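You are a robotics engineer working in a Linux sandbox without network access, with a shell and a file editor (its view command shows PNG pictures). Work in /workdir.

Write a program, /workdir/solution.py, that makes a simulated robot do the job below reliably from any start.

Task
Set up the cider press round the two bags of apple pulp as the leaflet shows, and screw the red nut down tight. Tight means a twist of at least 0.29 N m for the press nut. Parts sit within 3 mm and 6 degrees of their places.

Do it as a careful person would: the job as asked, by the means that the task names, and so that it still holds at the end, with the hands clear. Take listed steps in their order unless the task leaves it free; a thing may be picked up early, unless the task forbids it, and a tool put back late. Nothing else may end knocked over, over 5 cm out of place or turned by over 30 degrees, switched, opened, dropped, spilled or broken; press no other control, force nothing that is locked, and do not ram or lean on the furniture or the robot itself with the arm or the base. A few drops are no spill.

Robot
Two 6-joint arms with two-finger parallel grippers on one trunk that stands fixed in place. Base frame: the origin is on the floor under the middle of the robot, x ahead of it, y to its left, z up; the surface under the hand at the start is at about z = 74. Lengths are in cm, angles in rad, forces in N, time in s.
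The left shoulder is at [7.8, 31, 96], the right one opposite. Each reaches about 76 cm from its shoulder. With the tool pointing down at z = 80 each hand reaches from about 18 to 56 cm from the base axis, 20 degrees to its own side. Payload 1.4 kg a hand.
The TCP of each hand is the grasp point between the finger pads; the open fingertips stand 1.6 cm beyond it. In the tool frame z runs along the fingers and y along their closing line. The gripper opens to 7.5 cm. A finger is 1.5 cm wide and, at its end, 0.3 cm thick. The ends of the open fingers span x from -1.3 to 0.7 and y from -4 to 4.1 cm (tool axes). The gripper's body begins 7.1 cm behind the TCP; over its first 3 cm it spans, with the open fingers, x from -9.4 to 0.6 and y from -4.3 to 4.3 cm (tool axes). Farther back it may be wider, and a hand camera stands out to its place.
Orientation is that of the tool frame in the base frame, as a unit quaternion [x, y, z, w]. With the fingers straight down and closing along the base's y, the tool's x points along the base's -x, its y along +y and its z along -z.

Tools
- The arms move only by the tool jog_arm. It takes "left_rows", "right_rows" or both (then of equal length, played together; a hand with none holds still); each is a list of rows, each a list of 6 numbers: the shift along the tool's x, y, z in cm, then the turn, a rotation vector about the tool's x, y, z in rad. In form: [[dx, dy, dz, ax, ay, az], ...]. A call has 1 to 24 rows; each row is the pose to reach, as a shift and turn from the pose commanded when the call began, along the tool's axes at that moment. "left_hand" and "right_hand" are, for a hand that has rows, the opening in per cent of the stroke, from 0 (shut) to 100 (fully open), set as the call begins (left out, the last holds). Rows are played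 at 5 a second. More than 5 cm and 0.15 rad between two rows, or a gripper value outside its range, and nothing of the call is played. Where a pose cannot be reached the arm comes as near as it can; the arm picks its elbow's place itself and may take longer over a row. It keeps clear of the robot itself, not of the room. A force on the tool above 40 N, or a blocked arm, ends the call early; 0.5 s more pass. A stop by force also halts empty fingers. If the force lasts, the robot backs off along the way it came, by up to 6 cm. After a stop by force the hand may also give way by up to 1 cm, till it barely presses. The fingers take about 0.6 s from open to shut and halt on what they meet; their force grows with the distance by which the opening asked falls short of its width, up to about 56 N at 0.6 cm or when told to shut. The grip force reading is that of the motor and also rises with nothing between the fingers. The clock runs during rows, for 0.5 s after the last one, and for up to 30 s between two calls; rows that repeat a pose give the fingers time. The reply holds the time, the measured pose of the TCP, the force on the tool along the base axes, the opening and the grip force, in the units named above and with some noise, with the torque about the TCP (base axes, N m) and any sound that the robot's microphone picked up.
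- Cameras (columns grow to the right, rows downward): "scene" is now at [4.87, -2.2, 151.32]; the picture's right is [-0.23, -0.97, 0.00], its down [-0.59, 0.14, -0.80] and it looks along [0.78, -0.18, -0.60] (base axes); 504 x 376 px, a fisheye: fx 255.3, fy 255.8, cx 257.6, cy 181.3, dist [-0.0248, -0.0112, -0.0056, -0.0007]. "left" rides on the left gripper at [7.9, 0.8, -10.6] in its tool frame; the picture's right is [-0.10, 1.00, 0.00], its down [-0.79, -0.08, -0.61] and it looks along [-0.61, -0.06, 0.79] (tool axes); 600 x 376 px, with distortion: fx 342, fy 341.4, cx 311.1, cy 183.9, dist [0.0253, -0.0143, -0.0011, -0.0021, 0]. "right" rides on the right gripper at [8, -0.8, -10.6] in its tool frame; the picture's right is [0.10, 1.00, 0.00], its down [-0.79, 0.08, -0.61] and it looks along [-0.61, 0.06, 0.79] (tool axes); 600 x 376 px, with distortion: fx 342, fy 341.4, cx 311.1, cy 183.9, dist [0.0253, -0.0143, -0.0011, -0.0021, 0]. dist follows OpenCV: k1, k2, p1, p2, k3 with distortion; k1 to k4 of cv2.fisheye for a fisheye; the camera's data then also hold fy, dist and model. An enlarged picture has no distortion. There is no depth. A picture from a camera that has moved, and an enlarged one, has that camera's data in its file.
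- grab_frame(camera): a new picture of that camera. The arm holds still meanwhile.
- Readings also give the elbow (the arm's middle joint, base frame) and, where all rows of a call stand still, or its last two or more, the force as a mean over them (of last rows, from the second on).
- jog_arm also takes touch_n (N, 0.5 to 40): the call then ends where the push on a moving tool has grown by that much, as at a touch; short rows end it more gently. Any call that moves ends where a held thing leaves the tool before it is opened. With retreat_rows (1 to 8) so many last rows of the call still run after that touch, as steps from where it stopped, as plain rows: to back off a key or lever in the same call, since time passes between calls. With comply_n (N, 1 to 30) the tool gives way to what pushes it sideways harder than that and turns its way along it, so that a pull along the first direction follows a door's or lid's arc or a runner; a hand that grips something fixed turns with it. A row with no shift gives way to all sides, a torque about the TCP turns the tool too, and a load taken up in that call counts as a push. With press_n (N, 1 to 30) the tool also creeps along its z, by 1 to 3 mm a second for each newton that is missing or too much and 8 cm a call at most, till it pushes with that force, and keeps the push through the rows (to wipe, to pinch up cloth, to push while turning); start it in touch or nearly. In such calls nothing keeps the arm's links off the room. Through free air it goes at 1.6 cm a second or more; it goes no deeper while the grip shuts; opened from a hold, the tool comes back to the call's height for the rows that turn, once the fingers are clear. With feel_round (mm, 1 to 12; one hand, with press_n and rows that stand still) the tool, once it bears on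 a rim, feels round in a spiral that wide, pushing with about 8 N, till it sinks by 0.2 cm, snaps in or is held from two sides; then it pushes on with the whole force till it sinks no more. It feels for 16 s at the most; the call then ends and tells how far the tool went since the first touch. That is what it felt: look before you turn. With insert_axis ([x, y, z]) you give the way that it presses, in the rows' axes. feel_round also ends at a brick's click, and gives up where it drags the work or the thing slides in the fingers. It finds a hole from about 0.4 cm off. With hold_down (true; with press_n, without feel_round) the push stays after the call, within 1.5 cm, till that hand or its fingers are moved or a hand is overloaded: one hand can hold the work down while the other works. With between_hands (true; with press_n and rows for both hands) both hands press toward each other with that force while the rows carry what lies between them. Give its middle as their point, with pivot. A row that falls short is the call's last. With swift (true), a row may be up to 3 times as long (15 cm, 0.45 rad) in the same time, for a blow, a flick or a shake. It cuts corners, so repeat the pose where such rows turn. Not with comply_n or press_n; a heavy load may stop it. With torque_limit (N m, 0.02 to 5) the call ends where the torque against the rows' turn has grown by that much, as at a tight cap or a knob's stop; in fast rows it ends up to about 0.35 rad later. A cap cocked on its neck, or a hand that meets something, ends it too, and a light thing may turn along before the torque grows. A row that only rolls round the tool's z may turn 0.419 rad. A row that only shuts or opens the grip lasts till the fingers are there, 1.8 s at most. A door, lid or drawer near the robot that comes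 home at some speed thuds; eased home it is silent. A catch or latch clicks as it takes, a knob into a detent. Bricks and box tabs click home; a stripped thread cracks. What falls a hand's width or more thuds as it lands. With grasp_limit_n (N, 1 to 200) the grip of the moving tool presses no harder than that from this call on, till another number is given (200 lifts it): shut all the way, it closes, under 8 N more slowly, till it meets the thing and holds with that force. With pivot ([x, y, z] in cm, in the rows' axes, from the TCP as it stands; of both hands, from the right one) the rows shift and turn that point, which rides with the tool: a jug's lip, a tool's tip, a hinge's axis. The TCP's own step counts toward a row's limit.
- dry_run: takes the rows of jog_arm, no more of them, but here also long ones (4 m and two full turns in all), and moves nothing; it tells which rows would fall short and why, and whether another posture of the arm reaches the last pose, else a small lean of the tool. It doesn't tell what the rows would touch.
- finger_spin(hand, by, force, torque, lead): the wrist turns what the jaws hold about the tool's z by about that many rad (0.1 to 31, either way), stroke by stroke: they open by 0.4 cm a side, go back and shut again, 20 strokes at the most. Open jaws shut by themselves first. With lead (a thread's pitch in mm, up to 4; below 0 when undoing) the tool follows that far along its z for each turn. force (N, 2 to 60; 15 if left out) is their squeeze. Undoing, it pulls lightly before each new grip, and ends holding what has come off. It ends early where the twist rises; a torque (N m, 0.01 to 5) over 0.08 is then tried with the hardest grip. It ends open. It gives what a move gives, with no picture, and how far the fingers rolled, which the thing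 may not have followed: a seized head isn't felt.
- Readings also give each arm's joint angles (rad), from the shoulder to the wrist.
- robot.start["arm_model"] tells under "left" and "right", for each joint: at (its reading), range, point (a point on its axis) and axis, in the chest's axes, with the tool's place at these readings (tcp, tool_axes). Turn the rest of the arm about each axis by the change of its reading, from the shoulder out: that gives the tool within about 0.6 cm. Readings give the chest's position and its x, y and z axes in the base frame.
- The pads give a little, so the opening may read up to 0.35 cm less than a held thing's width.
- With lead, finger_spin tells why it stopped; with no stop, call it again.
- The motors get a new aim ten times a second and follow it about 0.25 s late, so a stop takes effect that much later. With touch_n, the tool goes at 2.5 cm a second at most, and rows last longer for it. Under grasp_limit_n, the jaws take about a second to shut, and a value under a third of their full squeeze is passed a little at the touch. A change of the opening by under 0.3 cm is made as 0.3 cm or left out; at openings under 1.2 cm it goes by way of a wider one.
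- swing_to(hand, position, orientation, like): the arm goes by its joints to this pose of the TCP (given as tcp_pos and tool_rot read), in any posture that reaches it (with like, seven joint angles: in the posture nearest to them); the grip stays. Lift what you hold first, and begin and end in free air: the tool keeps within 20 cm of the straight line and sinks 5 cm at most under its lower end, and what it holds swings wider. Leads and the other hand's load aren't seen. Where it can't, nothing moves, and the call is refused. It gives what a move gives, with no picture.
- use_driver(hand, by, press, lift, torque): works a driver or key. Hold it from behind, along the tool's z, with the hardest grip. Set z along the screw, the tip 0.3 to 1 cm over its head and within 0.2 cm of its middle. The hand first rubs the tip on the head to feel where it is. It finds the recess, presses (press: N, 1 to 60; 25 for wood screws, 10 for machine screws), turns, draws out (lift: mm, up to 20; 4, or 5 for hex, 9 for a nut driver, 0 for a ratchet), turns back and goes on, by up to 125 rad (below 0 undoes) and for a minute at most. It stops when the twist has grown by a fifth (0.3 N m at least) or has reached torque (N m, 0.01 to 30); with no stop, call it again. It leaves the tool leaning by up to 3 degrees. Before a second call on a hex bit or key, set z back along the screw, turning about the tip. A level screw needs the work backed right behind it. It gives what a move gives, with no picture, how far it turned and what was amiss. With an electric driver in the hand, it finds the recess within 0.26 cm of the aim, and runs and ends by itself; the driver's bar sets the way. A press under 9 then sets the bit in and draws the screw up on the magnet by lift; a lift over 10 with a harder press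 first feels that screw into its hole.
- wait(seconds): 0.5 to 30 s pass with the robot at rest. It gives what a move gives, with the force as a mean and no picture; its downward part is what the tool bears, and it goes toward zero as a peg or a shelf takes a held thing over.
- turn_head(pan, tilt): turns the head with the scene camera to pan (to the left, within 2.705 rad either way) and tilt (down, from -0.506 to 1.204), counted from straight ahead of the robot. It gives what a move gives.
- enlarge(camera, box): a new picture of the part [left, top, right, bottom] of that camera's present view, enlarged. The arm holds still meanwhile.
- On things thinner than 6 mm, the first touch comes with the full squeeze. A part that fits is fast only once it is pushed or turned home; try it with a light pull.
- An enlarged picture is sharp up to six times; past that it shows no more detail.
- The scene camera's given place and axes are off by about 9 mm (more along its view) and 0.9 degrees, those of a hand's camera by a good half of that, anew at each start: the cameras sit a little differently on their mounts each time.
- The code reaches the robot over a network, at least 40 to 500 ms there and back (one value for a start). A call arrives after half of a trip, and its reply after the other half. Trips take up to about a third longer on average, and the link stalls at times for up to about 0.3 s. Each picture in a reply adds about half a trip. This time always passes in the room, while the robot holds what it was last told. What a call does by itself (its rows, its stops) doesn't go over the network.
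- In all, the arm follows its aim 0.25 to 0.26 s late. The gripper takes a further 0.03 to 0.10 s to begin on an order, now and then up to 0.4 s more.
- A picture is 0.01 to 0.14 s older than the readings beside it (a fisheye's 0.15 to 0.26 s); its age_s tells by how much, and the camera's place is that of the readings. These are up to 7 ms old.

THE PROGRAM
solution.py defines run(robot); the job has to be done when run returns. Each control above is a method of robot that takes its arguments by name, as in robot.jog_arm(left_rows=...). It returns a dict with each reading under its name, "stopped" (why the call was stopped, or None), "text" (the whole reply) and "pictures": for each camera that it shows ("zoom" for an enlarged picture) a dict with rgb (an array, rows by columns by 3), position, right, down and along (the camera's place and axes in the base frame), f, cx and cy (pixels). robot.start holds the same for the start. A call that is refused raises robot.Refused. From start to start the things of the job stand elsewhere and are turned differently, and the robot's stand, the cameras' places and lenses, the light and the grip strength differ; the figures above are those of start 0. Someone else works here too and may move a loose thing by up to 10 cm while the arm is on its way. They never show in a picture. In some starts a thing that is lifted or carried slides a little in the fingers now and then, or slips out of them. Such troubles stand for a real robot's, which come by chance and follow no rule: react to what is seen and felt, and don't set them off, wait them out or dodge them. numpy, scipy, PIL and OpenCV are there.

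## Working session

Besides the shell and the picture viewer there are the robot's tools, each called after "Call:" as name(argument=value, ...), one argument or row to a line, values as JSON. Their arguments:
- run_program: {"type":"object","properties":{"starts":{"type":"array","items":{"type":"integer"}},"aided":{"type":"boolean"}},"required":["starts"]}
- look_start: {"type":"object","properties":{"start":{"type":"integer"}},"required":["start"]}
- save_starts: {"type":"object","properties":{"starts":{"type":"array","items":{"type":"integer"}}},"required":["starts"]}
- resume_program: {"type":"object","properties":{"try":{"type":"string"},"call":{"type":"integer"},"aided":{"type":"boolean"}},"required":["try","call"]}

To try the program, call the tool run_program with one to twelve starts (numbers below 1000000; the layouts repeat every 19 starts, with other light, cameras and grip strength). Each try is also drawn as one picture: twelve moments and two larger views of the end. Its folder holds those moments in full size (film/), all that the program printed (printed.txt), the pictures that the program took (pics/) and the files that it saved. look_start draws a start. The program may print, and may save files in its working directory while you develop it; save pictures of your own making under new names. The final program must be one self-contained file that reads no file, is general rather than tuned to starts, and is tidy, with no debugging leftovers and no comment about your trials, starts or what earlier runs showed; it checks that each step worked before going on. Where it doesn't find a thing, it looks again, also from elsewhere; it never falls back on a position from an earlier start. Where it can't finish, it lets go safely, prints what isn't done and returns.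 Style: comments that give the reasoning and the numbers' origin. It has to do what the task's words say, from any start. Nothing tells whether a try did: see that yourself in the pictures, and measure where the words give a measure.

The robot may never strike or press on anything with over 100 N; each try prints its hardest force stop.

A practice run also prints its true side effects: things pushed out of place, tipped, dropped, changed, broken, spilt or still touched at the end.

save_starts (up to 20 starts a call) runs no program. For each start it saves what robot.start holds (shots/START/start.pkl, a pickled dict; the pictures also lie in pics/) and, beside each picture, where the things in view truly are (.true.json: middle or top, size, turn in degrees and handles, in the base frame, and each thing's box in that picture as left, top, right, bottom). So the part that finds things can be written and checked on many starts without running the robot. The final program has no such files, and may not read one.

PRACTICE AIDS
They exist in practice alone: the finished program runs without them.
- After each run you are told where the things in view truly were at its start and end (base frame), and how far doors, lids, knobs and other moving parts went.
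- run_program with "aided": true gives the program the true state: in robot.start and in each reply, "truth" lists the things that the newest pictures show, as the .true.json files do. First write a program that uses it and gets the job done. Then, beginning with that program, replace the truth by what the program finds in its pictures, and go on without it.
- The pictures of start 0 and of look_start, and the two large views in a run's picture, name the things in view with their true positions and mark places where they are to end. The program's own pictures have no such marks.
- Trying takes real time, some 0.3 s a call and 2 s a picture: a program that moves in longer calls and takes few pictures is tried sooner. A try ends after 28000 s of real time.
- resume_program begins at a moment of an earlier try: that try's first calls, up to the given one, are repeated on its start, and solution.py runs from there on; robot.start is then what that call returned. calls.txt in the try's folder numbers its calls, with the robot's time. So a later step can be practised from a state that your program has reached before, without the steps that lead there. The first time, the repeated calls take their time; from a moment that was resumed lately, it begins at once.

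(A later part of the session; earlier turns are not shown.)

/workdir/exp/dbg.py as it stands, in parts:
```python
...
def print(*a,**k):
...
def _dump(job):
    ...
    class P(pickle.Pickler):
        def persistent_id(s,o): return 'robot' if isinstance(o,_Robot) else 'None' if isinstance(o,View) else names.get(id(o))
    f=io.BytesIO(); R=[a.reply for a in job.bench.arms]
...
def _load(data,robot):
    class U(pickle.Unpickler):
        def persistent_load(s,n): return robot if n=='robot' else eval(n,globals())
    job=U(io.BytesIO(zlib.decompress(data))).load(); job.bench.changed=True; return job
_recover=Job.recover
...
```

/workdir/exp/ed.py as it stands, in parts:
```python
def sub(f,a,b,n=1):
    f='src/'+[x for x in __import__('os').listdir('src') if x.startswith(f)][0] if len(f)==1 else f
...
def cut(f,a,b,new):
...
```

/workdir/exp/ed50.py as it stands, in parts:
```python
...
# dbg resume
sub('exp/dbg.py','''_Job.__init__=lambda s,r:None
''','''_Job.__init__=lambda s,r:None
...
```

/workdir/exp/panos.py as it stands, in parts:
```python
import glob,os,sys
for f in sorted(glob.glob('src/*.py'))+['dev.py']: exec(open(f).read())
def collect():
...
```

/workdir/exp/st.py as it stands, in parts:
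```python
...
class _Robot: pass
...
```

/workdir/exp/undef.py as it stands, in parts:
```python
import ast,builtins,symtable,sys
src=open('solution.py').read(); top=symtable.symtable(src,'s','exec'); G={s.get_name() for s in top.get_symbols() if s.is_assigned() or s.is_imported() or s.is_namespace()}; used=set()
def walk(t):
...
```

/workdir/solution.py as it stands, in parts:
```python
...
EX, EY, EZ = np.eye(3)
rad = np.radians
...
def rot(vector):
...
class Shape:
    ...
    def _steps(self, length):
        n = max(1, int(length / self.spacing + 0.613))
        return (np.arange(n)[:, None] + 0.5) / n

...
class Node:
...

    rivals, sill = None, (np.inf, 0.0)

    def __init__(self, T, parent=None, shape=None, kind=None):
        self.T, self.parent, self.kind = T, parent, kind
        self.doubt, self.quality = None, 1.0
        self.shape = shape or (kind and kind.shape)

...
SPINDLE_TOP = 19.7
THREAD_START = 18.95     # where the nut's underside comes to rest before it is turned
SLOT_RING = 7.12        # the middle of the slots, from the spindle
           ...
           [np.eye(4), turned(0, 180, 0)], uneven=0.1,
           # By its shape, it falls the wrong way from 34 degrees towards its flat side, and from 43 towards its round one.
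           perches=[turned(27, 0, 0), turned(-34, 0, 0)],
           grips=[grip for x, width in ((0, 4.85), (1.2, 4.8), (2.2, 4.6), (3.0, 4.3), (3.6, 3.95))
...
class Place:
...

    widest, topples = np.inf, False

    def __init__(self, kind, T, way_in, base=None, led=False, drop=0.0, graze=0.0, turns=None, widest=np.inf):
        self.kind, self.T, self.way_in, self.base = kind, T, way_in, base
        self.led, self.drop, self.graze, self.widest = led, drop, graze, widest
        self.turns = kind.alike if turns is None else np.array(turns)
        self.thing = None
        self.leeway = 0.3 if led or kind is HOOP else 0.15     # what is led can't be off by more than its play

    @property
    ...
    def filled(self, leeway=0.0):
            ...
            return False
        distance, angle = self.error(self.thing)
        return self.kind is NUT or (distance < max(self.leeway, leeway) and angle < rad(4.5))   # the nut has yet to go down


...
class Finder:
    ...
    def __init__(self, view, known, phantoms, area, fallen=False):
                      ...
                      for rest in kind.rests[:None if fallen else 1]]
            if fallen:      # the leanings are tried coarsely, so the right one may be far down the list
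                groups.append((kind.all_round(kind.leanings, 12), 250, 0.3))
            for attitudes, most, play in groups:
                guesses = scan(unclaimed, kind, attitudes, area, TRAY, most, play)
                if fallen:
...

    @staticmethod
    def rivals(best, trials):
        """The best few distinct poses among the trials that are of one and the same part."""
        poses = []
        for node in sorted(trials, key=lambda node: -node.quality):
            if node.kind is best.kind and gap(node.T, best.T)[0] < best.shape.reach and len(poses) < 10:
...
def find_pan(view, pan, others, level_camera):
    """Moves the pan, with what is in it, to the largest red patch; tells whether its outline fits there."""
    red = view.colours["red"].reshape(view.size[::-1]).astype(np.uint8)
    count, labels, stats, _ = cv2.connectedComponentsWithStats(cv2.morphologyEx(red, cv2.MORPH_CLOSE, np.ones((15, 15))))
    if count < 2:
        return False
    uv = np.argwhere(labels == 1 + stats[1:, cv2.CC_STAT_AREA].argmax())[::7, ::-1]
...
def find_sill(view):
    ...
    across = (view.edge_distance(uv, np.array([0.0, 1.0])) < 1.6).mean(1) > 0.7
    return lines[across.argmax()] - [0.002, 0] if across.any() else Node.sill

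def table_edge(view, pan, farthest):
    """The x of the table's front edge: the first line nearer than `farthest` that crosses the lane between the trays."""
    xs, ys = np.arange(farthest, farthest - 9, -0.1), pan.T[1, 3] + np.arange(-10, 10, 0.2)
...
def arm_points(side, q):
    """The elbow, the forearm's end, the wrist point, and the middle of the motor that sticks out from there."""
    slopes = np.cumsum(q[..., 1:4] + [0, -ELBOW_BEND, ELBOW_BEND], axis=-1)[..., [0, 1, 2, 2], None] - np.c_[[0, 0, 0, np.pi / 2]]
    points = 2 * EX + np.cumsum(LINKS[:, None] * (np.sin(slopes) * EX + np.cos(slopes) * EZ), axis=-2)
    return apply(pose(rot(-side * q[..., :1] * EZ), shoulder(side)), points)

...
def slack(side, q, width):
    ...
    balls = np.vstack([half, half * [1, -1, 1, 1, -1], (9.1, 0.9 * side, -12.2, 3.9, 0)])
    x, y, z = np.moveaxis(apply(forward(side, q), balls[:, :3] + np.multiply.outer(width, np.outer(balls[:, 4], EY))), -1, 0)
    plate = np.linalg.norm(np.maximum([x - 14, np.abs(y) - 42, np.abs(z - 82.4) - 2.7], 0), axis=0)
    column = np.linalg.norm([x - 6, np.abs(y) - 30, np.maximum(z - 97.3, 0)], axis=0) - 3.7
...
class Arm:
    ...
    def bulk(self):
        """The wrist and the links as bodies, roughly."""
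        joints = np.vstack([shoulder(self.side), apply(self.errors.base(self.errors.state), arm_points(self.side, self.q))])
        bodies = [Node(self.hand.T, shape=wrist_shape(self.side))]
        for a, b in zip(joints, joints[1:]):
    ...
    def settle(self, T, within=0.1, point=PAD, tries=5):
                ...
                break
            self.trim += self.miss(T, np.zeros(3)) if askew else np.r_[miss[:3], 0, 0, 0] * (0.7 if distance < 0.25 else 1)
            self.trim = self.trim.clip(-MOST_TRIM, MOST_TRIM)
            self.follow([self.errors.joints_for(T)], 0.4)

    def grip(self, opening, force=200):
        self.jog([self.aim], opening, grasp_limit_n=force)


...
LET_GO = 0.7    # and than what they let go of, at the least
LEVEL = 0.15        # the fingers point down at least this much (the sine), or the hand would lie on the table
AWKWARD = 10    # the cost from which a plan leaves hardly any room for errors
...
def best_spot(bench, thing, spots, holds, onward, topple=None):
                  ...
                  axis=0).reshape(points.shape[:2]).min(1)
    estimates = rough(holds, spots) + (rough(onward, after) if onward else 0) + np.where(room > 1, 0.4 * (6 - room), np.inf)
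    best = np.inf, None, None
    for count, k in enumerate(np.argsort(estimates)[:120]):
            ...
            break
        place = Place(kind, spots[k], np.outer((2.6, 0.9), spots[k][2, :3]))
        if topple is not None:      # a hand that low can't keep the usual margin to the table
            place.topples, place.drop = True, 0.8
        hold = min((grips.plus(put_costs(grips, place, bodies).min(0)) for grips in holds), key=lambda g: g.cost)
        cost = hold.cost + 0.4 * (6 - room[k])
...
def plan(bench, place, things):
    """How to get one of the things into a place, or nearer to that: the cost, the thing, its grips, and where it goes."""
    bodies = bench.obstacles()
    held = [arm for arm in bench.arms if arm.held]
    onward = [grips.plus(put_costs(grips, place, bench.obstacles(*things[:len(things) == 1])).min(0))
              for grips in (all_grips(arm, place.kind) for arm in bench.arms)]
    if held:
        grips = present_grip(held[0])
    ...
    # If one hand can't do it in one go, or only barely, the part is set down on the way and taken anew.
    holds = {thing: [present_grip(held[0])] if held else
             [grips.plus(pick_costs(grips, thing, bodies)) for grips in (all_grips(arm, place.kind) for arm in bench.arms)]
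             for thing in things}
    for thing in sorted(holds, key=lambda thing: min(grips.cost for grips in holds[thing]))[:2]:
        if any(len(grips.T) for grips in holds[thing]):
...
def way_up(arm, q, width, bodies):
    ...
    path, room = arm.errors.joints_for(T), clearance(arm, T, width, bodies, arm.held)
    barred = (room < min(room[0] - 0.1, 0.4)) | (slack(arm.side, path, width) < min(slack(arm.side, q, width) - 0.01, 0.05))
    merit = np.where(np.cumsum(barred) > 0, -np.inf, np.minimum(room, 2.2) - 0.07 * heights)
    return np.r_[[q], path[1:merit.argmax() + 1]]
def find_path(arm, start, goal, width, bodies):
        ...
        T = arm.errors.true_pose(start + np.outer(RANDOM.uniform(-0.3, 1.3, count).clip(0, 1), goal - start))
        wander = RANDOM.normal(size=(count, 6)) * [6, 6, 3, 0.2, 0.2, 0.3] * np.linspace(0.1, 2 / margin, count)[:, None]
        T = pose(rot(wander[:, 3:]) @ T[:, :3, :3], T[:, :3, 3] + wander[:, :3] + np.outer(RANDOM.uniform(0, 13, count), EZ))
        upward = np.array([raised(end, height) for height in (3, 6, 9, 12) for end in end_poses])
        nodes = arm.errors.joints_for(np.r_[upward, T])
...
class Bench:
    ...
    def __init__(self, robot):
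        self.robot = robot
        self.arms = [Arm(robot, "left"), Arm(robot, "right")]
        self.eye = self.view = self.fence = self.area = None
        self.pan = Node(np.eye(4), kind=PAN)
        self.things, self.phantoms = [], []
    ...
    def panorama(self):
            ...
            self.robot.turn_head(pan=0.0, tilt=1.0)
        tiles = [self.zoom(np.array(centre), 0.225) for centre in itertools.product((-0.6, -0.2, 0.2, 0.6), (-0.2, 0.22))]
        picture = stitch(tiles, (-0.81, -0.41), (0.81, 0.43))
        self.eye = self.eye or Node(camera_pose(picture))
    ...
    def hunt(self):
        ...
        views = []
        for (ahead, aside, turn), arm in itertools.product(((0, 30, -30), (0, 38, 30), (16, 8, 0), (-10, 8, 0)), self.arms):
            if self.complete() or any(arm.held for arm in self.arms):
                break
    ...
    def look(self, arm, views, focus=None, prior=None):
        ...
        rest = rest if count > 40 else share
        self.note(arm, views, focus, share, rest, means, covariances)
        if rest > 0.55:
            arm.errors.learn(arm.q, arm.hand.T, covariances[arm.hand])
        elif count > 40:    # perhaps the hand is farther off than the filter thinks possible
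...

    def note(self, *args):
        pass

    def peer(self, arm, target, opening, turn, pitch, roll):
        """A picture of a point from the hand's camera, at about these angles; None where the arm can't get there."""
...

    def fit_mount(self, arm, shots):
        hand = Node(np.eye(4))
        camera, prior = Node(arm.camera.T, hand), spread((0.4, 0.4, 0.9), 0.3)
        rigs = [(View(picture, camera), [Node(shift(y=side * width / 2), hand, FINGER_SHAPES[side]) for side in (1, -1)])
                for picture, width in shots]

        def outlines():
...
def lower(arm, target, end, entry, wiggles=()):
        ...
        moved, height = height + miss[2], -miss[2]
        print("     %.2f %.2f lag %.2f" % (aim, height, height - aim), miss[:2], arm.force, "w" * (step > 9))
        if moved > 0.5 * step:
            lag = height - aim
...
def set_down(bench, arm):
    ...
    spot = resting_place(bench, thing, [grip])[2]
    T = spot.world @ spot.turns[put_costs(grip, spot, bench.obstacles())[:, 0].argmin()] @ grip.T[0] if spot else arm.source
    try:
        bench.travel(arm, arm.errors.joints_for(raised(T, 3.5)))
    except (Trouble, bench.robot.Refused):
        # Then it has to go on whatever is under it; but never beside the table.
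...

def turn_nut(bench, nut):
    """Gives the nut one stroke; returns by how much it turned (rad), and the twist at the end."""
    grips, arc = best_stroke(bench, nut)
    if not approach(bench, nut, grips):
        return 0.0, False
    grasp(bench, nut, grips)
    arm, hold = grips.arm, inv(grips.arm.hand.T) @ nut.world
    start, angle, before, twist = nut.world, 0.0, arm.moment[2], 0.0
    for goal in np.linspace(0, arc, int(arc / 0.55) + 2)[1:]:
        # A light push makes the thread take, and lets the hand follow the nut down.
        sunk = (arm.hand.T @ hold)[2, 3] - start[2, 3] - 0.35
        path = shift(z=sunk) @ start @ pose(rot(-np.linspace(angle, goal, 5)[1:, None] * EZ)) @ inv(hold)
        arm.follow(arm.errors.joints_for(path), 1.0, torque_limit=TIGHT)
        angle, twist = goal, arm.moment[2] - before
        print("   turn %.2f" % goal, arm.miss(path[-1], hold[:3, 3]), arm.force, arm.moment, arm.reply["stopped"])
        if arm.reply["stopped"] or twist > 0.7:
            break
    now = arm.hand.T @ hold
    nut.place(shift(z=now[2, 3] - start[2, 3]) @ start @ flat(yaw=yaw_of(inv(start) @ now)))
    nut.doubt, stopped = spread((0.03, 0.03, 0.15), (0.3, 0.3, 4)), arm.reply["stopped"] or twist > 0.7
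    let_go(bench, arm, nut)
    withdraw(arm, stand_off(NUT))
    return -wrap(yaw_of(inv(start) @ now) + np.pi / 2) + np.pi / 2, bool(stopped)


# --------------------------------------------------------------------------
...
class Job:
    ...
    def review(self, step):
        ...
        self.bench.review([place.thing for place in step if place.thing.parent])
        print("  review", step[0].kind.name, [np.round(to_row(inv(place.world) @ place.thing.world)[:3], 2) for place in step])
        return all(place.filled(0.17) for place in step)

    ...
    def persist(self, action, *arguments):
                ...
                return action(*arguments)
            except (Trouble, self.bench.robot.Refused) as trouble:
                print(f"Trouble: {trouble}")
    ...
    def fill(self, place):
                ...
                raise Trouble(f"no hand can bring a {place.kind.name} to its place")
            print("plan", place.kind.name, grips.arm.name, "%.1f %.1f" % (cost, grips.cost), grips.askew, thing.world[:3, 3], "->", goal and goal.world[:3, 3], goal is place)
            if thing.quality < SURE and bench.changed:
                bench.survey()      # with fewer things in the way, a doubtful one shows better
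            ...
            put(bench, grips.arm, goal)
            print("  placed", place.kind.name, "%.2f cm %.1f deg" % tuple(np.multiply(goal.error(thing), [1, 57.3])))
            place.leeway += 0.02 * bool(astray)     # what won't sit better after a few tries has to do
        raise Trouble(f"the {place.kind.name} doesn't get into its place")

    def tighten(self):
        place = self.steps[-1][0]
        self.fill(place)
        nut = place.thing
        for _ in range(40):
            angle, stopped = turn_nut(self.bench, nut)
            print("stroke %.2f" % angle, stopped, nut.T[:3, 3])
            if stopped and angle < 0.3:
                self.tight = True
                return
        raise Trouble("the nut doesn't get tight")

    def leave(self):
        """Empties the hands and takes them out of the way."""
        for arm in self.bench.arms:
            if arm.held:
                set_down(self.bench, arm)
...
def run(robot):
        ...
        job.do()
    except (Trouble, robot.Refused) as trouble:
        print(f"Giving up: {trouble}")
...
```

```bash
cd /workdir && python3 - <<'E'
import sys; sys.path.insert(0,'exp')
from ed import *
# ---- a
sub('a','''    rivals, sill = None, (np.inf, 0.0)

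''','')
sub('a','''        self.doubt, self.quality = None, 1.0
''','''        self.doubt, self.quality, self.rivals, self.sill = None, 1.0, None, (np.inf, 0.0)
''')
sub('a','''        n = max(1, int(length / self.spacing + 0.613))
''','''        n = max(1, int(length / self.spacing + 0.613))     # rounded so that no length lies on the brink
''')
sub('d','''    return lines[across.argmax()] - [0.002, 0] if across.any() else Node.sill''',
 '''    return lines[across.argmax()] - [0.002, 0] if across.any() else (np.inf, 0.0)''')
# ---- c
sub('c','''THREAD_START = 18.95     # where''','''THREAD_START = 18.95    # where''')
sub('c','''           # By its shape, it falls the wrong way from 34 degrees towards its flat side, and from 43 towards its round one.
''','''           # By its shape, it rights itself from up to 34 degrees towards its flat side and 43 towards its round one.
''')
sub('c','''    widest, topples = np.inf, False

    def __init__(self, kind, T, way_in, base=None, led=False, drop=0.0, graze=0.0, turns=None, widest=np.inf):
        self.kind, self.T, self.way_in, self.base = kind, T, way_in, base
        self.led, self.drop, self.graze, self.widest = led, drop, graze, widest
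''','''    def __init__(self, kind, T, way_in, base=None, led=False, drop=0.0, graze=0.0, turns=None, widest=np.inf,
                 topples=False):
        self.kind, self.T, self.way_in, self.base = kind, T, way_in, base
        self.led, self.drop, self.graze, self.widest, self.topples = led, drop, graze, widest, topples
''')
sub('c','''        self.leeway = 0.3 if led or kind is HOOP else 0.15     # what is led can't be off by more than its play
''','''        # The task allows 0.3 cm, half of which is kept for errors of sight; what is led has only its play.
        self.leeway = 0.3 if led or kind is HOOP else 0.15
''')
sub('c','''        distance, angle = self.error(self.thing)
        return self.kind is NUT or (distance < max(self.leeway, leeway) and angle < rad(4.5))   # the nut has yet to go down
''','''        if self.kind is NUT:    # it leaves this place as it is screwed down
            return True
        distance, angle = self.error(self.thing)
        return distance < max(self.leeway, leeway) and angle < rad(4.5)
''')
# ---- d
sub('d','''                if fallen:
                    guesses += scan(unclaimed, kind, attitudes, known[0].T[:2, 3] + [[-9.5], [9.5]], TABLE + 9, 12, play)
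''','''                if fallen:
                    over_pan = known[0].T[:2, 3] + [[-9.5], [9.5]]
                    guesses += scan(unclaimed, kind, attitudes, over_pan, TABLE + 9, 12, play)
''')
sub('d','''    red = view.colours["red"].reshape(view.size[::-1]).astype(np.uint8)
    count, labels, stats, _ = cv2.connectedComponentsWithStats(cv2.morphologyEx(red, cv2.MORPH_CLOSE, np.ones((15, 15))))
''','''    red = view.colours["red"].reshape(view.size[::-1]).astype(np.uint8)
    red = cv2.morphologyEx(red, cv2.MORPH_CLOSE, np.ones((15, 15)))
    count, labels, stats, _ = cv2.connectedComponentsWithStats(red)
''')
sub('d','''"""The x of the table's front edge: the first line nearer than `farthest` that crosses the lane between the trays."""''',
 '''"""The x of the table's front edge: the first line nearer than `farthest` across the lane between the trays."""''')
# ---- e
sub('e','''    slopes = np.cumsum(q[..., 1:4] + [0, -ELBOW_BEND, ELBOW_BEND], axis=-1)[..., [0, 1, 2, 2], None] - np.c_[[0, 0, 0, np.pi / 2]]
''','''    slopes = np.cumsum(q[..., 1:4] + [0, -ELBOW_BEND, ELBOW_BEND], axis=-1)
    slopes = slopes[..., [0, 1, 2, 2], None] - np.c_[[0, 0, 0, np.pi / 2]]
''')
sub('e','''    x, y, z = np.moveaxis(apply(forward(side, q), balls[:, :3] + np.multiply.outer(width, np.outer(balls[:, 4], EY))), -1, 0)
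''','''    middles = balls[:, :3] + np.multiply.outer(width, np.outer(balls[:, 4], EY))
    x, y, z = np.moveaxis(apply(forward(side, q), middles), -1, 0)
''')
sub('e','''        joints = np.vstack([shoulder(self.side), apply(self.errors.base(self.errors.state), arm_points(self.side, self.q))])
''','''        joints = apply(self.errors.base(self.errors.state), arm_points(self.side, self.q))
        joints = np.vstack([shoulder(self.side), joints])
''')
sub('e','''            self.trim += self.miss(T, np.zeros(3)) if askew else np.r_[miss[:3], 0, 0, 0] * (0.7 if distance < 0.25 else 1)
            self.trim = self.trim.clip(-MOST_TRIM, MOST_TRIM)
''','''            gain = 0.7 if distance < 0.25 else 1
            step = self.miss(T, np.zeros(3)) if askew else gain * np.r_[miss[:3], 0, 0, 0]
            self.trim = (self.trim + step).clip(-MOST_TRIM, MOST_TRIM)
''')
sub('e','''    def grip(self, opening, force=200):
''','''    def grip(self, opening, force=200):
        """Sets the fingers' opening (cm); a force of 200 N means no limit."""
''')
# ---- f
sub('f','''LEVEL = 0.15        # the fingers''','''LEVEL = 0.15    # the fingers''')
sub('f','''    estimates = rough(holds, spots) + (rough(onward, after) if onward else 0) + np.where(room > 1, 0.4 * (6 - room), np.inf)
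''','''    estimates = rough(holds, spots) + np.where(room > 1, 0.4 * (6 - room), np.inf)
    if onward:
        estimates += rough(onward, after)
''')
sub('f','''        place = Place(kind, spots[k], np.outer((2.6, 0.9), spots[k][2, :3]))
        if topple is not None:      # a hand that low can't keep the usual margin to the table
            place.topples, place.drop = True, 0.8
''','''        # A hand that holds a thing so tilted is too low to keep its margin to the table, so it lets go higher up.
        place = Place(kind, spots[k], np.outer((2.6, 0.9), spots[k][2, :3]),
                      drop=0.0 if topple is None else 0.8, topples=topple is not None)
''')
sub('f','''"""How to get one of the things into a place, or nearer to that: the cost, the thing, its grips, and where it goes."""''',
 '''"""How to get one of the things into a place, or nearer to that: the cost, the thing, its grips, and its goal."""''')
sub('f','''    onward = [grips.plus(put_costs(grips, place, bench.obstacles(*things[:len(things) == 1])).min(0))
              for grips in (all_grips(arm, place.kind) for arm in bench.arms)]
''','''    choices = [all_grips(arm, place.kind) for arm in bench.arms]
    staying = bench.obstacles(*things) if len(things) == 1 else bodies
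    onward = [grips.plus(put_costs(grips, place, staying).min(0)) for grips in choices]
''')
sub('f','''    holds = {thing: [present_grip(held[0])] if held else
             [grips.plus(pick_costs(grips, thing, bodies)) for grips in (all_grips(arm, place.kind) for arm in bench.arms)]
             for thing in things}
''','''    holds = {thing: [present_grip(held[0])] if held else
             [grips.plus(pick_costs(grips, thing, bodies)) for grips in choices] for thing in things}
''')
sub('f','''    barred = (room < min(room[0] - 0.1, 0.4)) | (slack(arm.side, path, width) < min(slack(arm.side, q, width) - 0.01, 0.05))
''','''    barred = room < min(room[0] - 0.1, 0.4)
    barred |= slack(arm.side, path, width) < min(slack(arm.side, q, width) - 0.01, 0.05)
''')
sub('f','''        wander = RANDOM.normal(size=(count, 6)) * [6, 6, 3, 0.2, 0.2, 0.3] * np.linspace(0.1, 2 / margin, count)[:, None]
        T = pose(rot(wander[:, 3:]) @ T[:, :3, :3], T[:, :3, 3] + wander[:, :3] + np.outer(RANDOM.uniform(0, 13, count), EZ))
''','''        wander = RANDOM.normal(size=(count, 6)) * np.outer(np.linspace(0.1, 2 / margin, count), [6, 6, 3, 0.2, 0.2, 0.3])
        wander[:, 2] += RANDOM.uniform(0, 13, count)
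        T = pose(rot(wander[:, 3:]) @ T[:, :3, :3], T[:, :3, 3] + wander[:, :3])
''')
sub('f','''        wander = RANDOM.normal(size=(count, 6)) * np.outer(np.linspace(0.1, 2 / margin, count), [6, 6, 3, 0.2, 0.2, 0.3])
''','''        widening = np.linspace(0.1, 2 / margin, count)
        wander = RANDOM.normal(size=(count, 6)) * np.outer(widening, [6, 6, 3, 0.2, 0.2, 0.3])
''')
# ---- g
sub('g','''        tiles = [self.zoom(np.array(centre), 0.225) for centre in itertools.product((-0.6, -0.2, 0.2, 0.6), (-0.2, 0.22))]
''','''        tiles = [self.zoom(np.array([x, y]), 0.225) for x in (-0.6, -0.2, 0.2, 0.6) for y in (-0.2, 0.22)]
''')
sub('g','''        for (ahead, aside, turn), arm in itertools.product(((0, 30, -30), (0, 38, 30), (16, 8, 0), (-10, 8, 0)), self.arms):
''','''        outlooks = (0, 30, -30), (0, 38, 30), (16, 8, 0), (-10, 8, 0)
        for (ahead, aside, turn), arm in itertools.product(outlooks, self.arms):
''')
sub('g','''        self.note(arm, views, focus, share, rest, means, covariances)
''','')
sub('g','''    def note(self, *args):
        pass

''','')
sub('g','''    def fit_mount(self, arm, shots):
        hand = Node(np.eye(4))
''','''    @staticmethod
    def fit_mount(arm, shots):
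        """Fits the camera's place on the hand to pictures of the fingers, each with its opening."""
        hand = Node(np.eye(4))
''')
sub('g','''        rigs = [(View(picture, camera), [Node(shift(y=side * width / 2), hand, FINGER_SHAPES[side]) for side in (1, -1)])
                for picture, width in shots]
''','''        rigs = [(View(picture, camera), [Node(shift(y=s * width / 2), hand, FINGER_SHAPES[s]) for s in (1, -1)])
                for picture, width in shots]
''')
# ---- h
sub('h','''        print("     %.2f %.2f lag %.2f" % (aim, height, height - aim), miss[:2], arm.force, "w" * (step > 9))
''','')
sub('h','''    T = spot.world @ spot.turns[put_costs(grip, spot, bench.obstacles())[:, 0].argmin()] @ grip.T[0] if spot else arm.source
''','''    T = arm.source
    if spot:
        T = spot.world @ spot.turns[put_costs(grip, spot, bench.obstacles())[:, 0].argmin()] @ grip.T[0]
''')
cut('h','def turn_nut(bench, nut):',None,'''def turn_nut(bench, nut):
    """Gives the nut one stroke; returns by how much it turned (rad), and whether the twist ended the stroke."""
    grips, arc = best_stroke(bench, nut)
    if not approach(bench, nut, grips):
        return 0.0, False
    grasp(bench, nut, grips)
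    arm, hold = grips.arm, inv(grips.arm.hand.T) @ nut.world
    start, angle, before = nut.world, 0.0, arm.moment[2]
    for goal in np.linspace(0, arc, int(arc / 0.55) + 2)[1:]:
        # A light push makes the thread take, and lets the hand follow the nut down.
        sunk = (arm.hand.T @ hold)[2, 3] - start[2, 3] - 0.35
        path = shift(z=sunk) @ start @ pose(rot(-np.linspace(angle, goal, 5)[1:, None] * EZ)) @ inv(hold)
        arm.follow(arm.errors.joints_for(path), 1.0, torque_limit=TIGHT)
        # The limit counts from the start of each call; a twist that builds up over several is caught here.
        angle, resisted = goal, "torque" in (arm.reply["stopped"] or "") or arm.moment[2] - before > TIGHT + 0.25
        if resisted or arm.reply["stopped"]:
            break
    now = arm.hand.T @ hold
    turn = yaw_of(inv(start) @ now)
    nut.place(shift(z=now[2, 3] - start[2, 3]) @ start @ flat(yaw=turn))
    nut.doubt = spread((0.03, 0.03, 0.15), (0.3, 0.3, 4))
    let_go(bench, arm, nut)
    withdraw(arm, stand_off(NUT))
    return np.pi / 2 - wrap(turn + np.pi / 2), resisted
''')
# ---- i
sub('i','''        print("  review", step[0].kind.name, [np.round(to_row(inv(place.world) @ place.thing.world)[:3], 2) for place in step])
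''','')
sub('i','''            print("plan", place.kind.name, grips.arm.name, "%.1f %.1f" % (cost, grips.cost), grips.askew, thing.world[:3, 3], "->", goal and goal.world[:3, 3], goal is place)
''','')
sub('i','''            print("  placed", place.kind.name, "%.2f cm %.1f deg" % tuple(np.multiply(goal.error(thing), [1, 57.3])))
''','')
cut('i','    def tighten(self):','    def leave(self):','''    def tighten(self):
        """Turns the nut, stroke by stroke, until it holds against the twist from a fresh grip."""
        (washer,), (place,) = self.steps[-2:]
        self.fill(place)
        nut = place.thing
        for _ in range(40):
            angle, resisted = turn_nut(self.bench, nut)
            if resisted and angle < 0.3:
                # It sets out 1.4 cm over the washer, and heights are known to about 0.3 cm.
                if apply(nut.T, NUT.points)[:, 2].min() - apply(washer.T, WASHER.points)[:, 2].max() > 0.7:
                    raise Trouble("the nut jams before it is down")
                self.tight = True
                return
        raise Trouble("the nut doesn't get tight")

''')
E
cat > build.py <<'E'
import glob,sys,base64
s=''.join(open(f).read() for f in sorted(glob.glob('src/*.py')))
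def before(mark,line):
    global s
    assert s.count(mark)==1,(mark,s.count(mark)); s=s.replace(mark,line+'\n'+mark)
if 'exp/dbg.py' in sys.argv:
    before('        if rest > 0.55:\n            arm.errors.learn','        self.note(arm, views, focus, share, rest, means, covariances)')
    before('        if moved > 0.5 * step:','        print("     %.2f %.2f lag %.2f" % (aim, height, height - aim), miss[:2], arm.force, "w" * (step > 9))')
    before('        if resisted or arm.reply','        print("   turn %.2f" % goal, arm.miss(path[-1], hold[:3, 3]), arm.force, arm.moment, arm.reply["stopped"])')
    before('        return all(place.filled(0.17)','        print("  review", step[0].kind.name, [np.round(to_row(inv(place.world) @ place.thing.world)[:3], 2) for place in step])')
    before('            if thing.quality < SURE and bench.changed:','            print("plan", place.kind.name, grips.arm.name, "%.1f %.1f" % (cost, grips.cost), grips.askew, thing.world[:3, 3], "->", goal and goal.world[:3, 3], goal is place)')
    before('            place.leeway += 0.02','            print("  placed", place.kind.name, "%.2f cm %.1f deg" % tuple(np.multiply(goal.error(thing), [1, 57.3])))')
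    before('            if resisted and angle < 0.3:','            print("stroke %.2f" % angle, resisted, nut.T[:3, 3])')
for f in sys.argv[1:]:
    s+='\n\n'+(open(f).read() if f.endswith('.py') else '_STATE=%r; _CALL=%d\n'%(base64.b64encode(open(f,'rb').read()),int(f[-8:-4])))
open('solution.py','w').write(s); compile(s,'solution.py','exec'); print(len(s.splitlines()),'lines')
E
cat >> exp/dbg.py <<'E'
    import resource; print('Mem',resource.getrusage(resource.RUSAGE_SELF).ru_maxrss//1024)
Node.rivals,Node.sill=None,(np.inf,0.0); Place.widest,Place.topples=np.inf,False
E
awk 'length>120{print FILENAME":"FNR": "length}' src/*.py; python3 build.py exp/dbg.py && python3 build.py && python3 exp/undef.py; python3 -m pyflakes solution.py 2>&1 | head; grep -n "print(" solution.py
```

```text
2887 lines
2761 lines
unused local R in _edge
unused local .0 in genexpr
unused local .0 in genexpr
unused local .0 in genexpr
unused local .0 in genexpr
unused local depth in in_picture
unused local .0 in genexpr
unused local .0 in genexpr
unused local means in refine
unused local covariance in refine
unused local kind in places
unused local x in places
unused local y in places
unused local z in places
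unused local way_in in places
unused local options in places
unused local .0 in genexpr
unused local .0 in genexpr
unused local .0 in genexpr
unused local .0 in genexpr
unused local .0 in genexpr
unused local .0 in genexpr
unused local node in lambda
unused local .0 in genexpr
unused local feet in find_fence
unused local .0 in genexpr
unused local .0 in genexpr
unused local along in follow
unused local at in follow
unused local elbow in clearance
unused local forearm in clearance
unused local line in blinded
unused local target in rate
unused local square in pad_share
unused local widths in pad_share
unused local spots in pad_share
unused local closing in pad_share
unused local righted in resting_place
unused local .0 in genexpr
unused local poses in from_above
unused local .0 in genexpr
unused local .0 in genexpr
unused local staying in plan
unused local .0 in genexpr
unused local .0 in genexpr
unused local .0 in genexpr
unused local .0 in genexpr
unused local .0 in genexpr
unused local ignored in obstacles
unused local .0 in genexpr
unused local .0 in genexpr
unused local .0 in genexpr
unused local .0 in genexpr
unused local T in lambda
unused local kind in loose
unused local eye in look
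unused local things in outlines
unused local .0 in genexpr
unused local arm in choose
unused local turn in peer
unused local pitch in peer
unused local roll in peer
unused local heading in peer
unused local width in fit_mount
unused local askew in withdraw
unused local square in check_hold
unused local askew in let_go
unused local .0 in genexpr
unused local bodies in genexpr
unused local .0 in genexpr
unused local .0 in genexpr
unused local .0 in genexpr
unused {'_', 'finger_shape', 'run'}
unused methods []
python3.13: No module named pyflakes
2654:                print(f"Trouble: {trouble}")
2754:        print(f"Giving up: {trouble}")
2760:            print(f"Trouble: {trouble}")
2761:    print("Not done: " + "; ".join(job.undone()) if job.undone() else "The press is set up and the nut is tight.")
```

```bash
cd /workdir && python3 - <<'E'
import sys; sys.path.insert(0,'exp')
from ed import *
sub('g','''        self.robot = robot
        self.arms''','''        self.robot = robot
        # A picture that shows too little leaves a fit with nothing to work on; that comes as a ValueError.
        self.setbacks = Trouble, robot.Refused, ValueError
        self.arms''')
sub('h','except (Trouble, bench.robot.Refused):','except bench.setbacks:')
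sub('i','except (Trouble, self.bench.robot.Refused) as trouble','except self.bench.setbacks as trouble')
sub('i','except (Trouble, robot.Refused) as trouble','except job.bench.setbacks as trouble',0)
sub('build.py',"for f in sys.argv[1:]:","""    before('                if not tries_left:','                if isinstance(trouble, ValueError): print("Crash", traceback.format_exc())')
for f in sys.argv[1:]:""")
sub('exp/dbg.py',"if isinstance(o,_Robot) else","if isinstance(o,_Robot) else 'robot.Refused' if o is job.bench.robot.Refused else")
sub('exp/dbg.py',"return robot if n=='robot' else eval","return robot if n=='robot' else robot.Refused if n=='robot.Refused' else eval")
sub('exp/dbg.py',"job.bench.changed=True; return job","job.bench.changed=True; job.bench.setbacks=Trouble,robot.Refused,ValueError; return job")
E
python3 build.py exp/dbg.py && mkdir -p data/src_046 && cp src/*.py data/src_046/ && grep -n "Refused" solution.py exp/st.py | cut -c1-220; cat exp/st.py
```

```text
2890 lines
solution.py:1983:        self.setbacks = Trouble, robot.Refused, ValueError
solution.py:2793:    def __init__(s,r): s.r=r; s.start=r.start; s.Refused=r.Refused
solution.py:2847:        def persistent_id(s,o): return 'robot' if isinstance(o,_Robot) else 'robot.Refused' if o is job.bench.robot.Refused else 'None' if isinstance(o,View) else names.get(id(o))
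solution.py:2853:        def persistent_load(s,n): return robot if n=='robot' else robot.Refused if n=='robot.Refused' else eval(n,globals())
solution.py:2854:    job=U(io.BytesIO(zlib.decompress(data))).load(); job.bench.changed=True; job.bench.setbacks=Trouble,robot.Refused,ValueError; return job
# offline: load a state of a run, with the last panorama before it
import glob,types,sys,os
for f in sorted(glob.glob('src/*.py'))+['dev.py']: exec(open(f).read())
import io,zlib
class _Robot: pass
_Job=Job
_s=open('exp/dbg.py').read(); exec(_s[_s.index('def _load'):_s.index('_recover=')])
def state(path):
    job=_load(open(path,'rb').read(),None); b=job.bench; folder=os.path.dirname(path); call=int(path[-8:-4])
    L=[l.split() for l in open(folder+'/calls.txt') if l[0].isdigit()]; k=sum(l[3]=='enlarge' for l in L if int(l[0])<=call+14)//8-1
    if k>=0: b.view=View(run_pano(folder,k),b.eye); b.panorama=lambda:b.view
    return job,b
def why(b,p):
    t=b.loose(p.kind); B=b.obstacles(); G=[all_grips(a,p.kind) for a in b.arms]
    return 'NO[put %s pick %s]'%(np.round([g.plus(put_costs(g,p,B).min(0)).cost for g in G],1),[(x.T[:2,3].round(),np.round([g.plus(pick_costs(g,x,B)).cost for g in G],1),len(b.ground().spots(x,*x.kind.rests[0]))) for x in t])
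```

```bash
cd /workdir && export OMP_NUM_THREADS=1 OPENBLAS_NUM_THREADS=1 && python3 - <<'E'
import sys; sys.path.insert(0,'exp')
from ed import *
sub('exp/st.py',"class _Robot: pass","class _Robot:\n    class Refused(Exception): pass\nNode.rivals,Node.sill=None,(np.inf,0.0); Place.widest,Place.topples=np.inf,False")
sub('exp/st.py',"read(),None)","read(),_Robot())")
E
cat exp/t52.py; time timeout 500 python3 exp/t52.py 2>&1 | tail -30 | cut -c1-200
```

```text
exec(open('exp/fall.py').read().split("if __name__")[0])
path='runs/038_start108/state0225.bin'
job=_load(open(path,'rb').read(),None); b=job.bench; folder=os.path.dirname(path)
P=stitch([pic(folder+'/pics/%03d_zoom.png'%k) for k in range(271,279)],(-0.81,-0.41),(0.81,0.43)); b.view=View(P,b.eye); b.panorama=lambda:b.view
def show(place,things):
    t=time.process_time(); cost,thing,grips,goal=plan(b,place,things)
    print('cost %.1f'%cost,grips.arm.name,grips.askew,len(grips.T) and (grips.widths[0],(thing.world@grips.T[0])[:3,2]),goal and (goal.world[:3,3],goal.world[2,:3],goal.topples,goal is place),'%.0fs'%(time.process_time()-t),flush=True)
    return cost,thing,grips,goal
place=[p for p in job.steps[0] if not p.filled()][0]; bag=b.loose(BAG)[0]
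print([all_grips(a,BAG).plus(pick_costs(all_grips(a,BAG),bag,b.obstacles())).cost for a in b.arms])
show(place,[bag])
for xy,yaw,tilt in [((58,-1),0,90),((58,-1),70,90),((40,0),20,-90),((58,-1),120,-90),((50,24),30,90),((62,-15),0,90)]:
    bag.T=flat(*xy,74+2.4,rad(yaw))@turned(tilt,0,0); print(xy,yaw,tilt,end=' '); show(place,[bag])
b.things.remove(bag)
for kind,step,rests in ((BLOCK,5,BLOCK.rests[1:]),(CROSS,6,CROSS.rests[1:]),(STAVE,1,STAVE.rests[1:])):
  for rest,_ in rests:
    for xy,yaw in [((58,-1),0),((40,0),70),((62,-15),130)]:
        n=Node(flat(*xy,74,rad(yaw))@rest,kind=kind); b.things.append(n); print(kind.name,rest[2],xy,yaw,end=' '); show(job.steps[step][0],[n]); b.things.remove(n)
Traceback (most recent call last):
  File "/workdir/exp/t52.py", line 3, in <module>
    job=_load(open(path,'rb').read(),None); b=job.bench; folder=os.path.dirname(path)
  File "<string>", line 4, in _load
AttributeError: 'NoneType' object has no attribute 'Refused'
real	0m2.336s
user	0m1.867s
sys	0m0.173s
```

```bash
cd /workdir && export OMP_NUM_THREADS=1 OPENBLAS_NUM_THREADS=1 && sed -i "s/read(),None)/read(),_Robot())/" exp/t52.py && time timeout 550 python3 exp/t52.py 2>&1 | tail -30 | cut -c1-200
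```

```text
[np.float64(inf), np.float64(5.854264545077544)]
cost 23.1 right False (np.float64(6.4), array([ 0.24,  0.45, -0.86])) (array([ 70.05, -12.28,  77.52]), array([ 0.  , -0.56,  0.83]), True, False) 33s
(58, -1) 0 90 cost 20.3 right False (np.float64(6.4), array([ 0.5 , -0.  , -0.87])) (array([ 69.05, -21.28,  77.53]), array([0.  , 0.45, 0.89]), True, False) 28s
(58, -1) 70 90 cost 21.3 right False (np.float64(6.4), array([ 0.17,  0.47, -0.87])) (array([ 69.05, -20.28,  77.53]), array([0.  , 0.45, 0.89]), True, False) 25s
(40, 0) 20 -90 cost 16.6 left False (np.float64(6.4), array([ 0.47,  0.17, -0.87])) (array([68.05, -9.28, 77.52]), array([ 0.  , -0.56,  0.83]), True, False) 26s
(58, -1) 120 -90 cost 23.6 right True (np.float64(6.634442161033403), array([ 0.28,  0.05, -0.96])) None 30s
(50, 24) 30 90 cost 19.8 left False (np.float64(6.4), array([ 0.27,  0.15, -0.95])) (array([38.05, -1.28, 77.53]), array([0.  , 0.45, 0.89]), True, False) 21s
(62, -15) 0 90 cost inf left False 0 (array([ 42.22, -14.69,  80.58]), array([0., 0., 1.]), False, True) 33s
block [-1.   0.   0.   1.2] (58, -1) 0 cost 23.2 right True (np.float64(2.7757293065634485), array([ 0.06,  0.53, -0.84])) None 21s
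block [-1.   0.   0.   1.2] (40, 0) 70 cost 14.9 right False (np.float64(3.0), array([ 0.38, -0.14, -0.91])) (array([38.05,  0.72, 78.69]), array([0., 1., 0.]), False, False) 7s
block [-1.   0.   0.   1.2] (62, -15) 130 cost 22.3 right True (np.float64(2.706442430351517), array([ 0.38,  0.33, -0.86])) None 23s
block [0.   1.   0.   4.29] (58, -1) 0 cost 3.9 right False (np.float64(2.4), array([ 0.  ,  0.5 , -0.87])) (array([ 45.41, -17.72,  86.87]), array([0., 0., 1.]), False, True) 1s
block [0.   1.   0.   4.29] (40, 0) 70 cost 3.0 right False (np.float64(2.4), array([ 0.63, -0.23, -0.74])) (array([ 45.41, -17.72,  86.87]), array([0., 0., 1.]), False, True) 1s
block [0.   1.   0.   4.29] (62, -15) 130 cost 17.7 right False (np.float64(2.4), array([ 0.38,  0.32, -0.87])) (array([ 64.05, -22.28,  78.28]), array([0., 1., 0.]), False, False) 12s
drilled block [0.   1.   0.   2.02] (58, -1) 0 cost 11.7 right False (np.float64(2.15), array([ 0.5 , -0.  , -0.87])) (array([38.05, -0.28, 79.2 ]), array([-1.,  0.,  0.]), False, False) 8s
drilled block [0.   1.   0.   2.02] (40, 0) 70 cost 21.3 left True (np.float64(1.8522554328342176), array([ 0.01,  0.03, -1.  ])) None 24s
drilled block [0.   1.   0.   2.02] (62, -15) 130 cost 22.9 right True (np.float64(1.9159854731703418), array([ 0.41, -0.4 , -0.82])) None 32s
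drilled block [-1.   0.   0.   5.2] (58, -1) 0 cost 2.3 right False (np.float64(4.04), array([ 0.67, -0.  , -0.74])) (array([ 45.61, -14.93,  89.5 ]), array([0., 0., 1.]), False, True) 0s
drilled block [-1.   0.   0.   5.2] (40, 0) 70 cost 2.3 right False (np.float64(4.04), array([ 0.23,  0.63, -0.74])) (array([ 45.61, -14.93,  89.5 ]), array([0., 0., 1.]), False, True) 1s
drilled block [-1.   0.   0.   5.2] (62, -15) 130 cost 3.2 right False (np.float64(4.04), array([ 0.52, -0.62, -0.59])) (array([ 45.61, -14.93,  89.5 ]), array([0., 0., 1.]), False, True) 1s
stave [0.  1.  0.  0.6] (58, -1) 0 cost inf left False 0 (array([ 52.71, -15.42,  81.8 ]), array([0., 0., 1.]), False, True) 32s
stave [0.  1.  0.  0.6] (40, 0) 70 cost 9.6 right False (np.float64(3.45), array([ 0.35, -0.13, -0.93])) (array([ 35.05, -57.28,  78.5 ]), array([0., 0., 1.]), False, False) 8s
stave [0.  1.  0.  0.6] (62, -15) 130 cost inf left False 0 (array([ 52.71, -15.42,  81.8 ]), array([0., 0., 1.]), False, True) 44s
stave [-1.    0.    0.    1.73] (58, -1) 0 cost 3.2 right False (np.float64(1.2), array([ 0.5 ,  0.  , -0.87])) (array([ 52.71, -15.42,  81.8 ]), array([0., 0., 1.]), False, True) 2s
stave [-1.    0.    0.    1.73] (40, 0) 70 cost 18.3 left False (np.float64(1.2), array([ 0.04,  0.1 , -0.99])) (array([34.05,  1.72, 75.72]), array([-1.,  0.,  0.]), False, False) 12s
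stave [-1.    0.    0.    1.73] (62, -15) 130 cost 23.0 right True (np.float64(0.9778925406099657), array([ 0.4 , -0.36, -0.84])) None 39s
real	7m56.162s
user	7m41.917s
sys	0m12.549s
```

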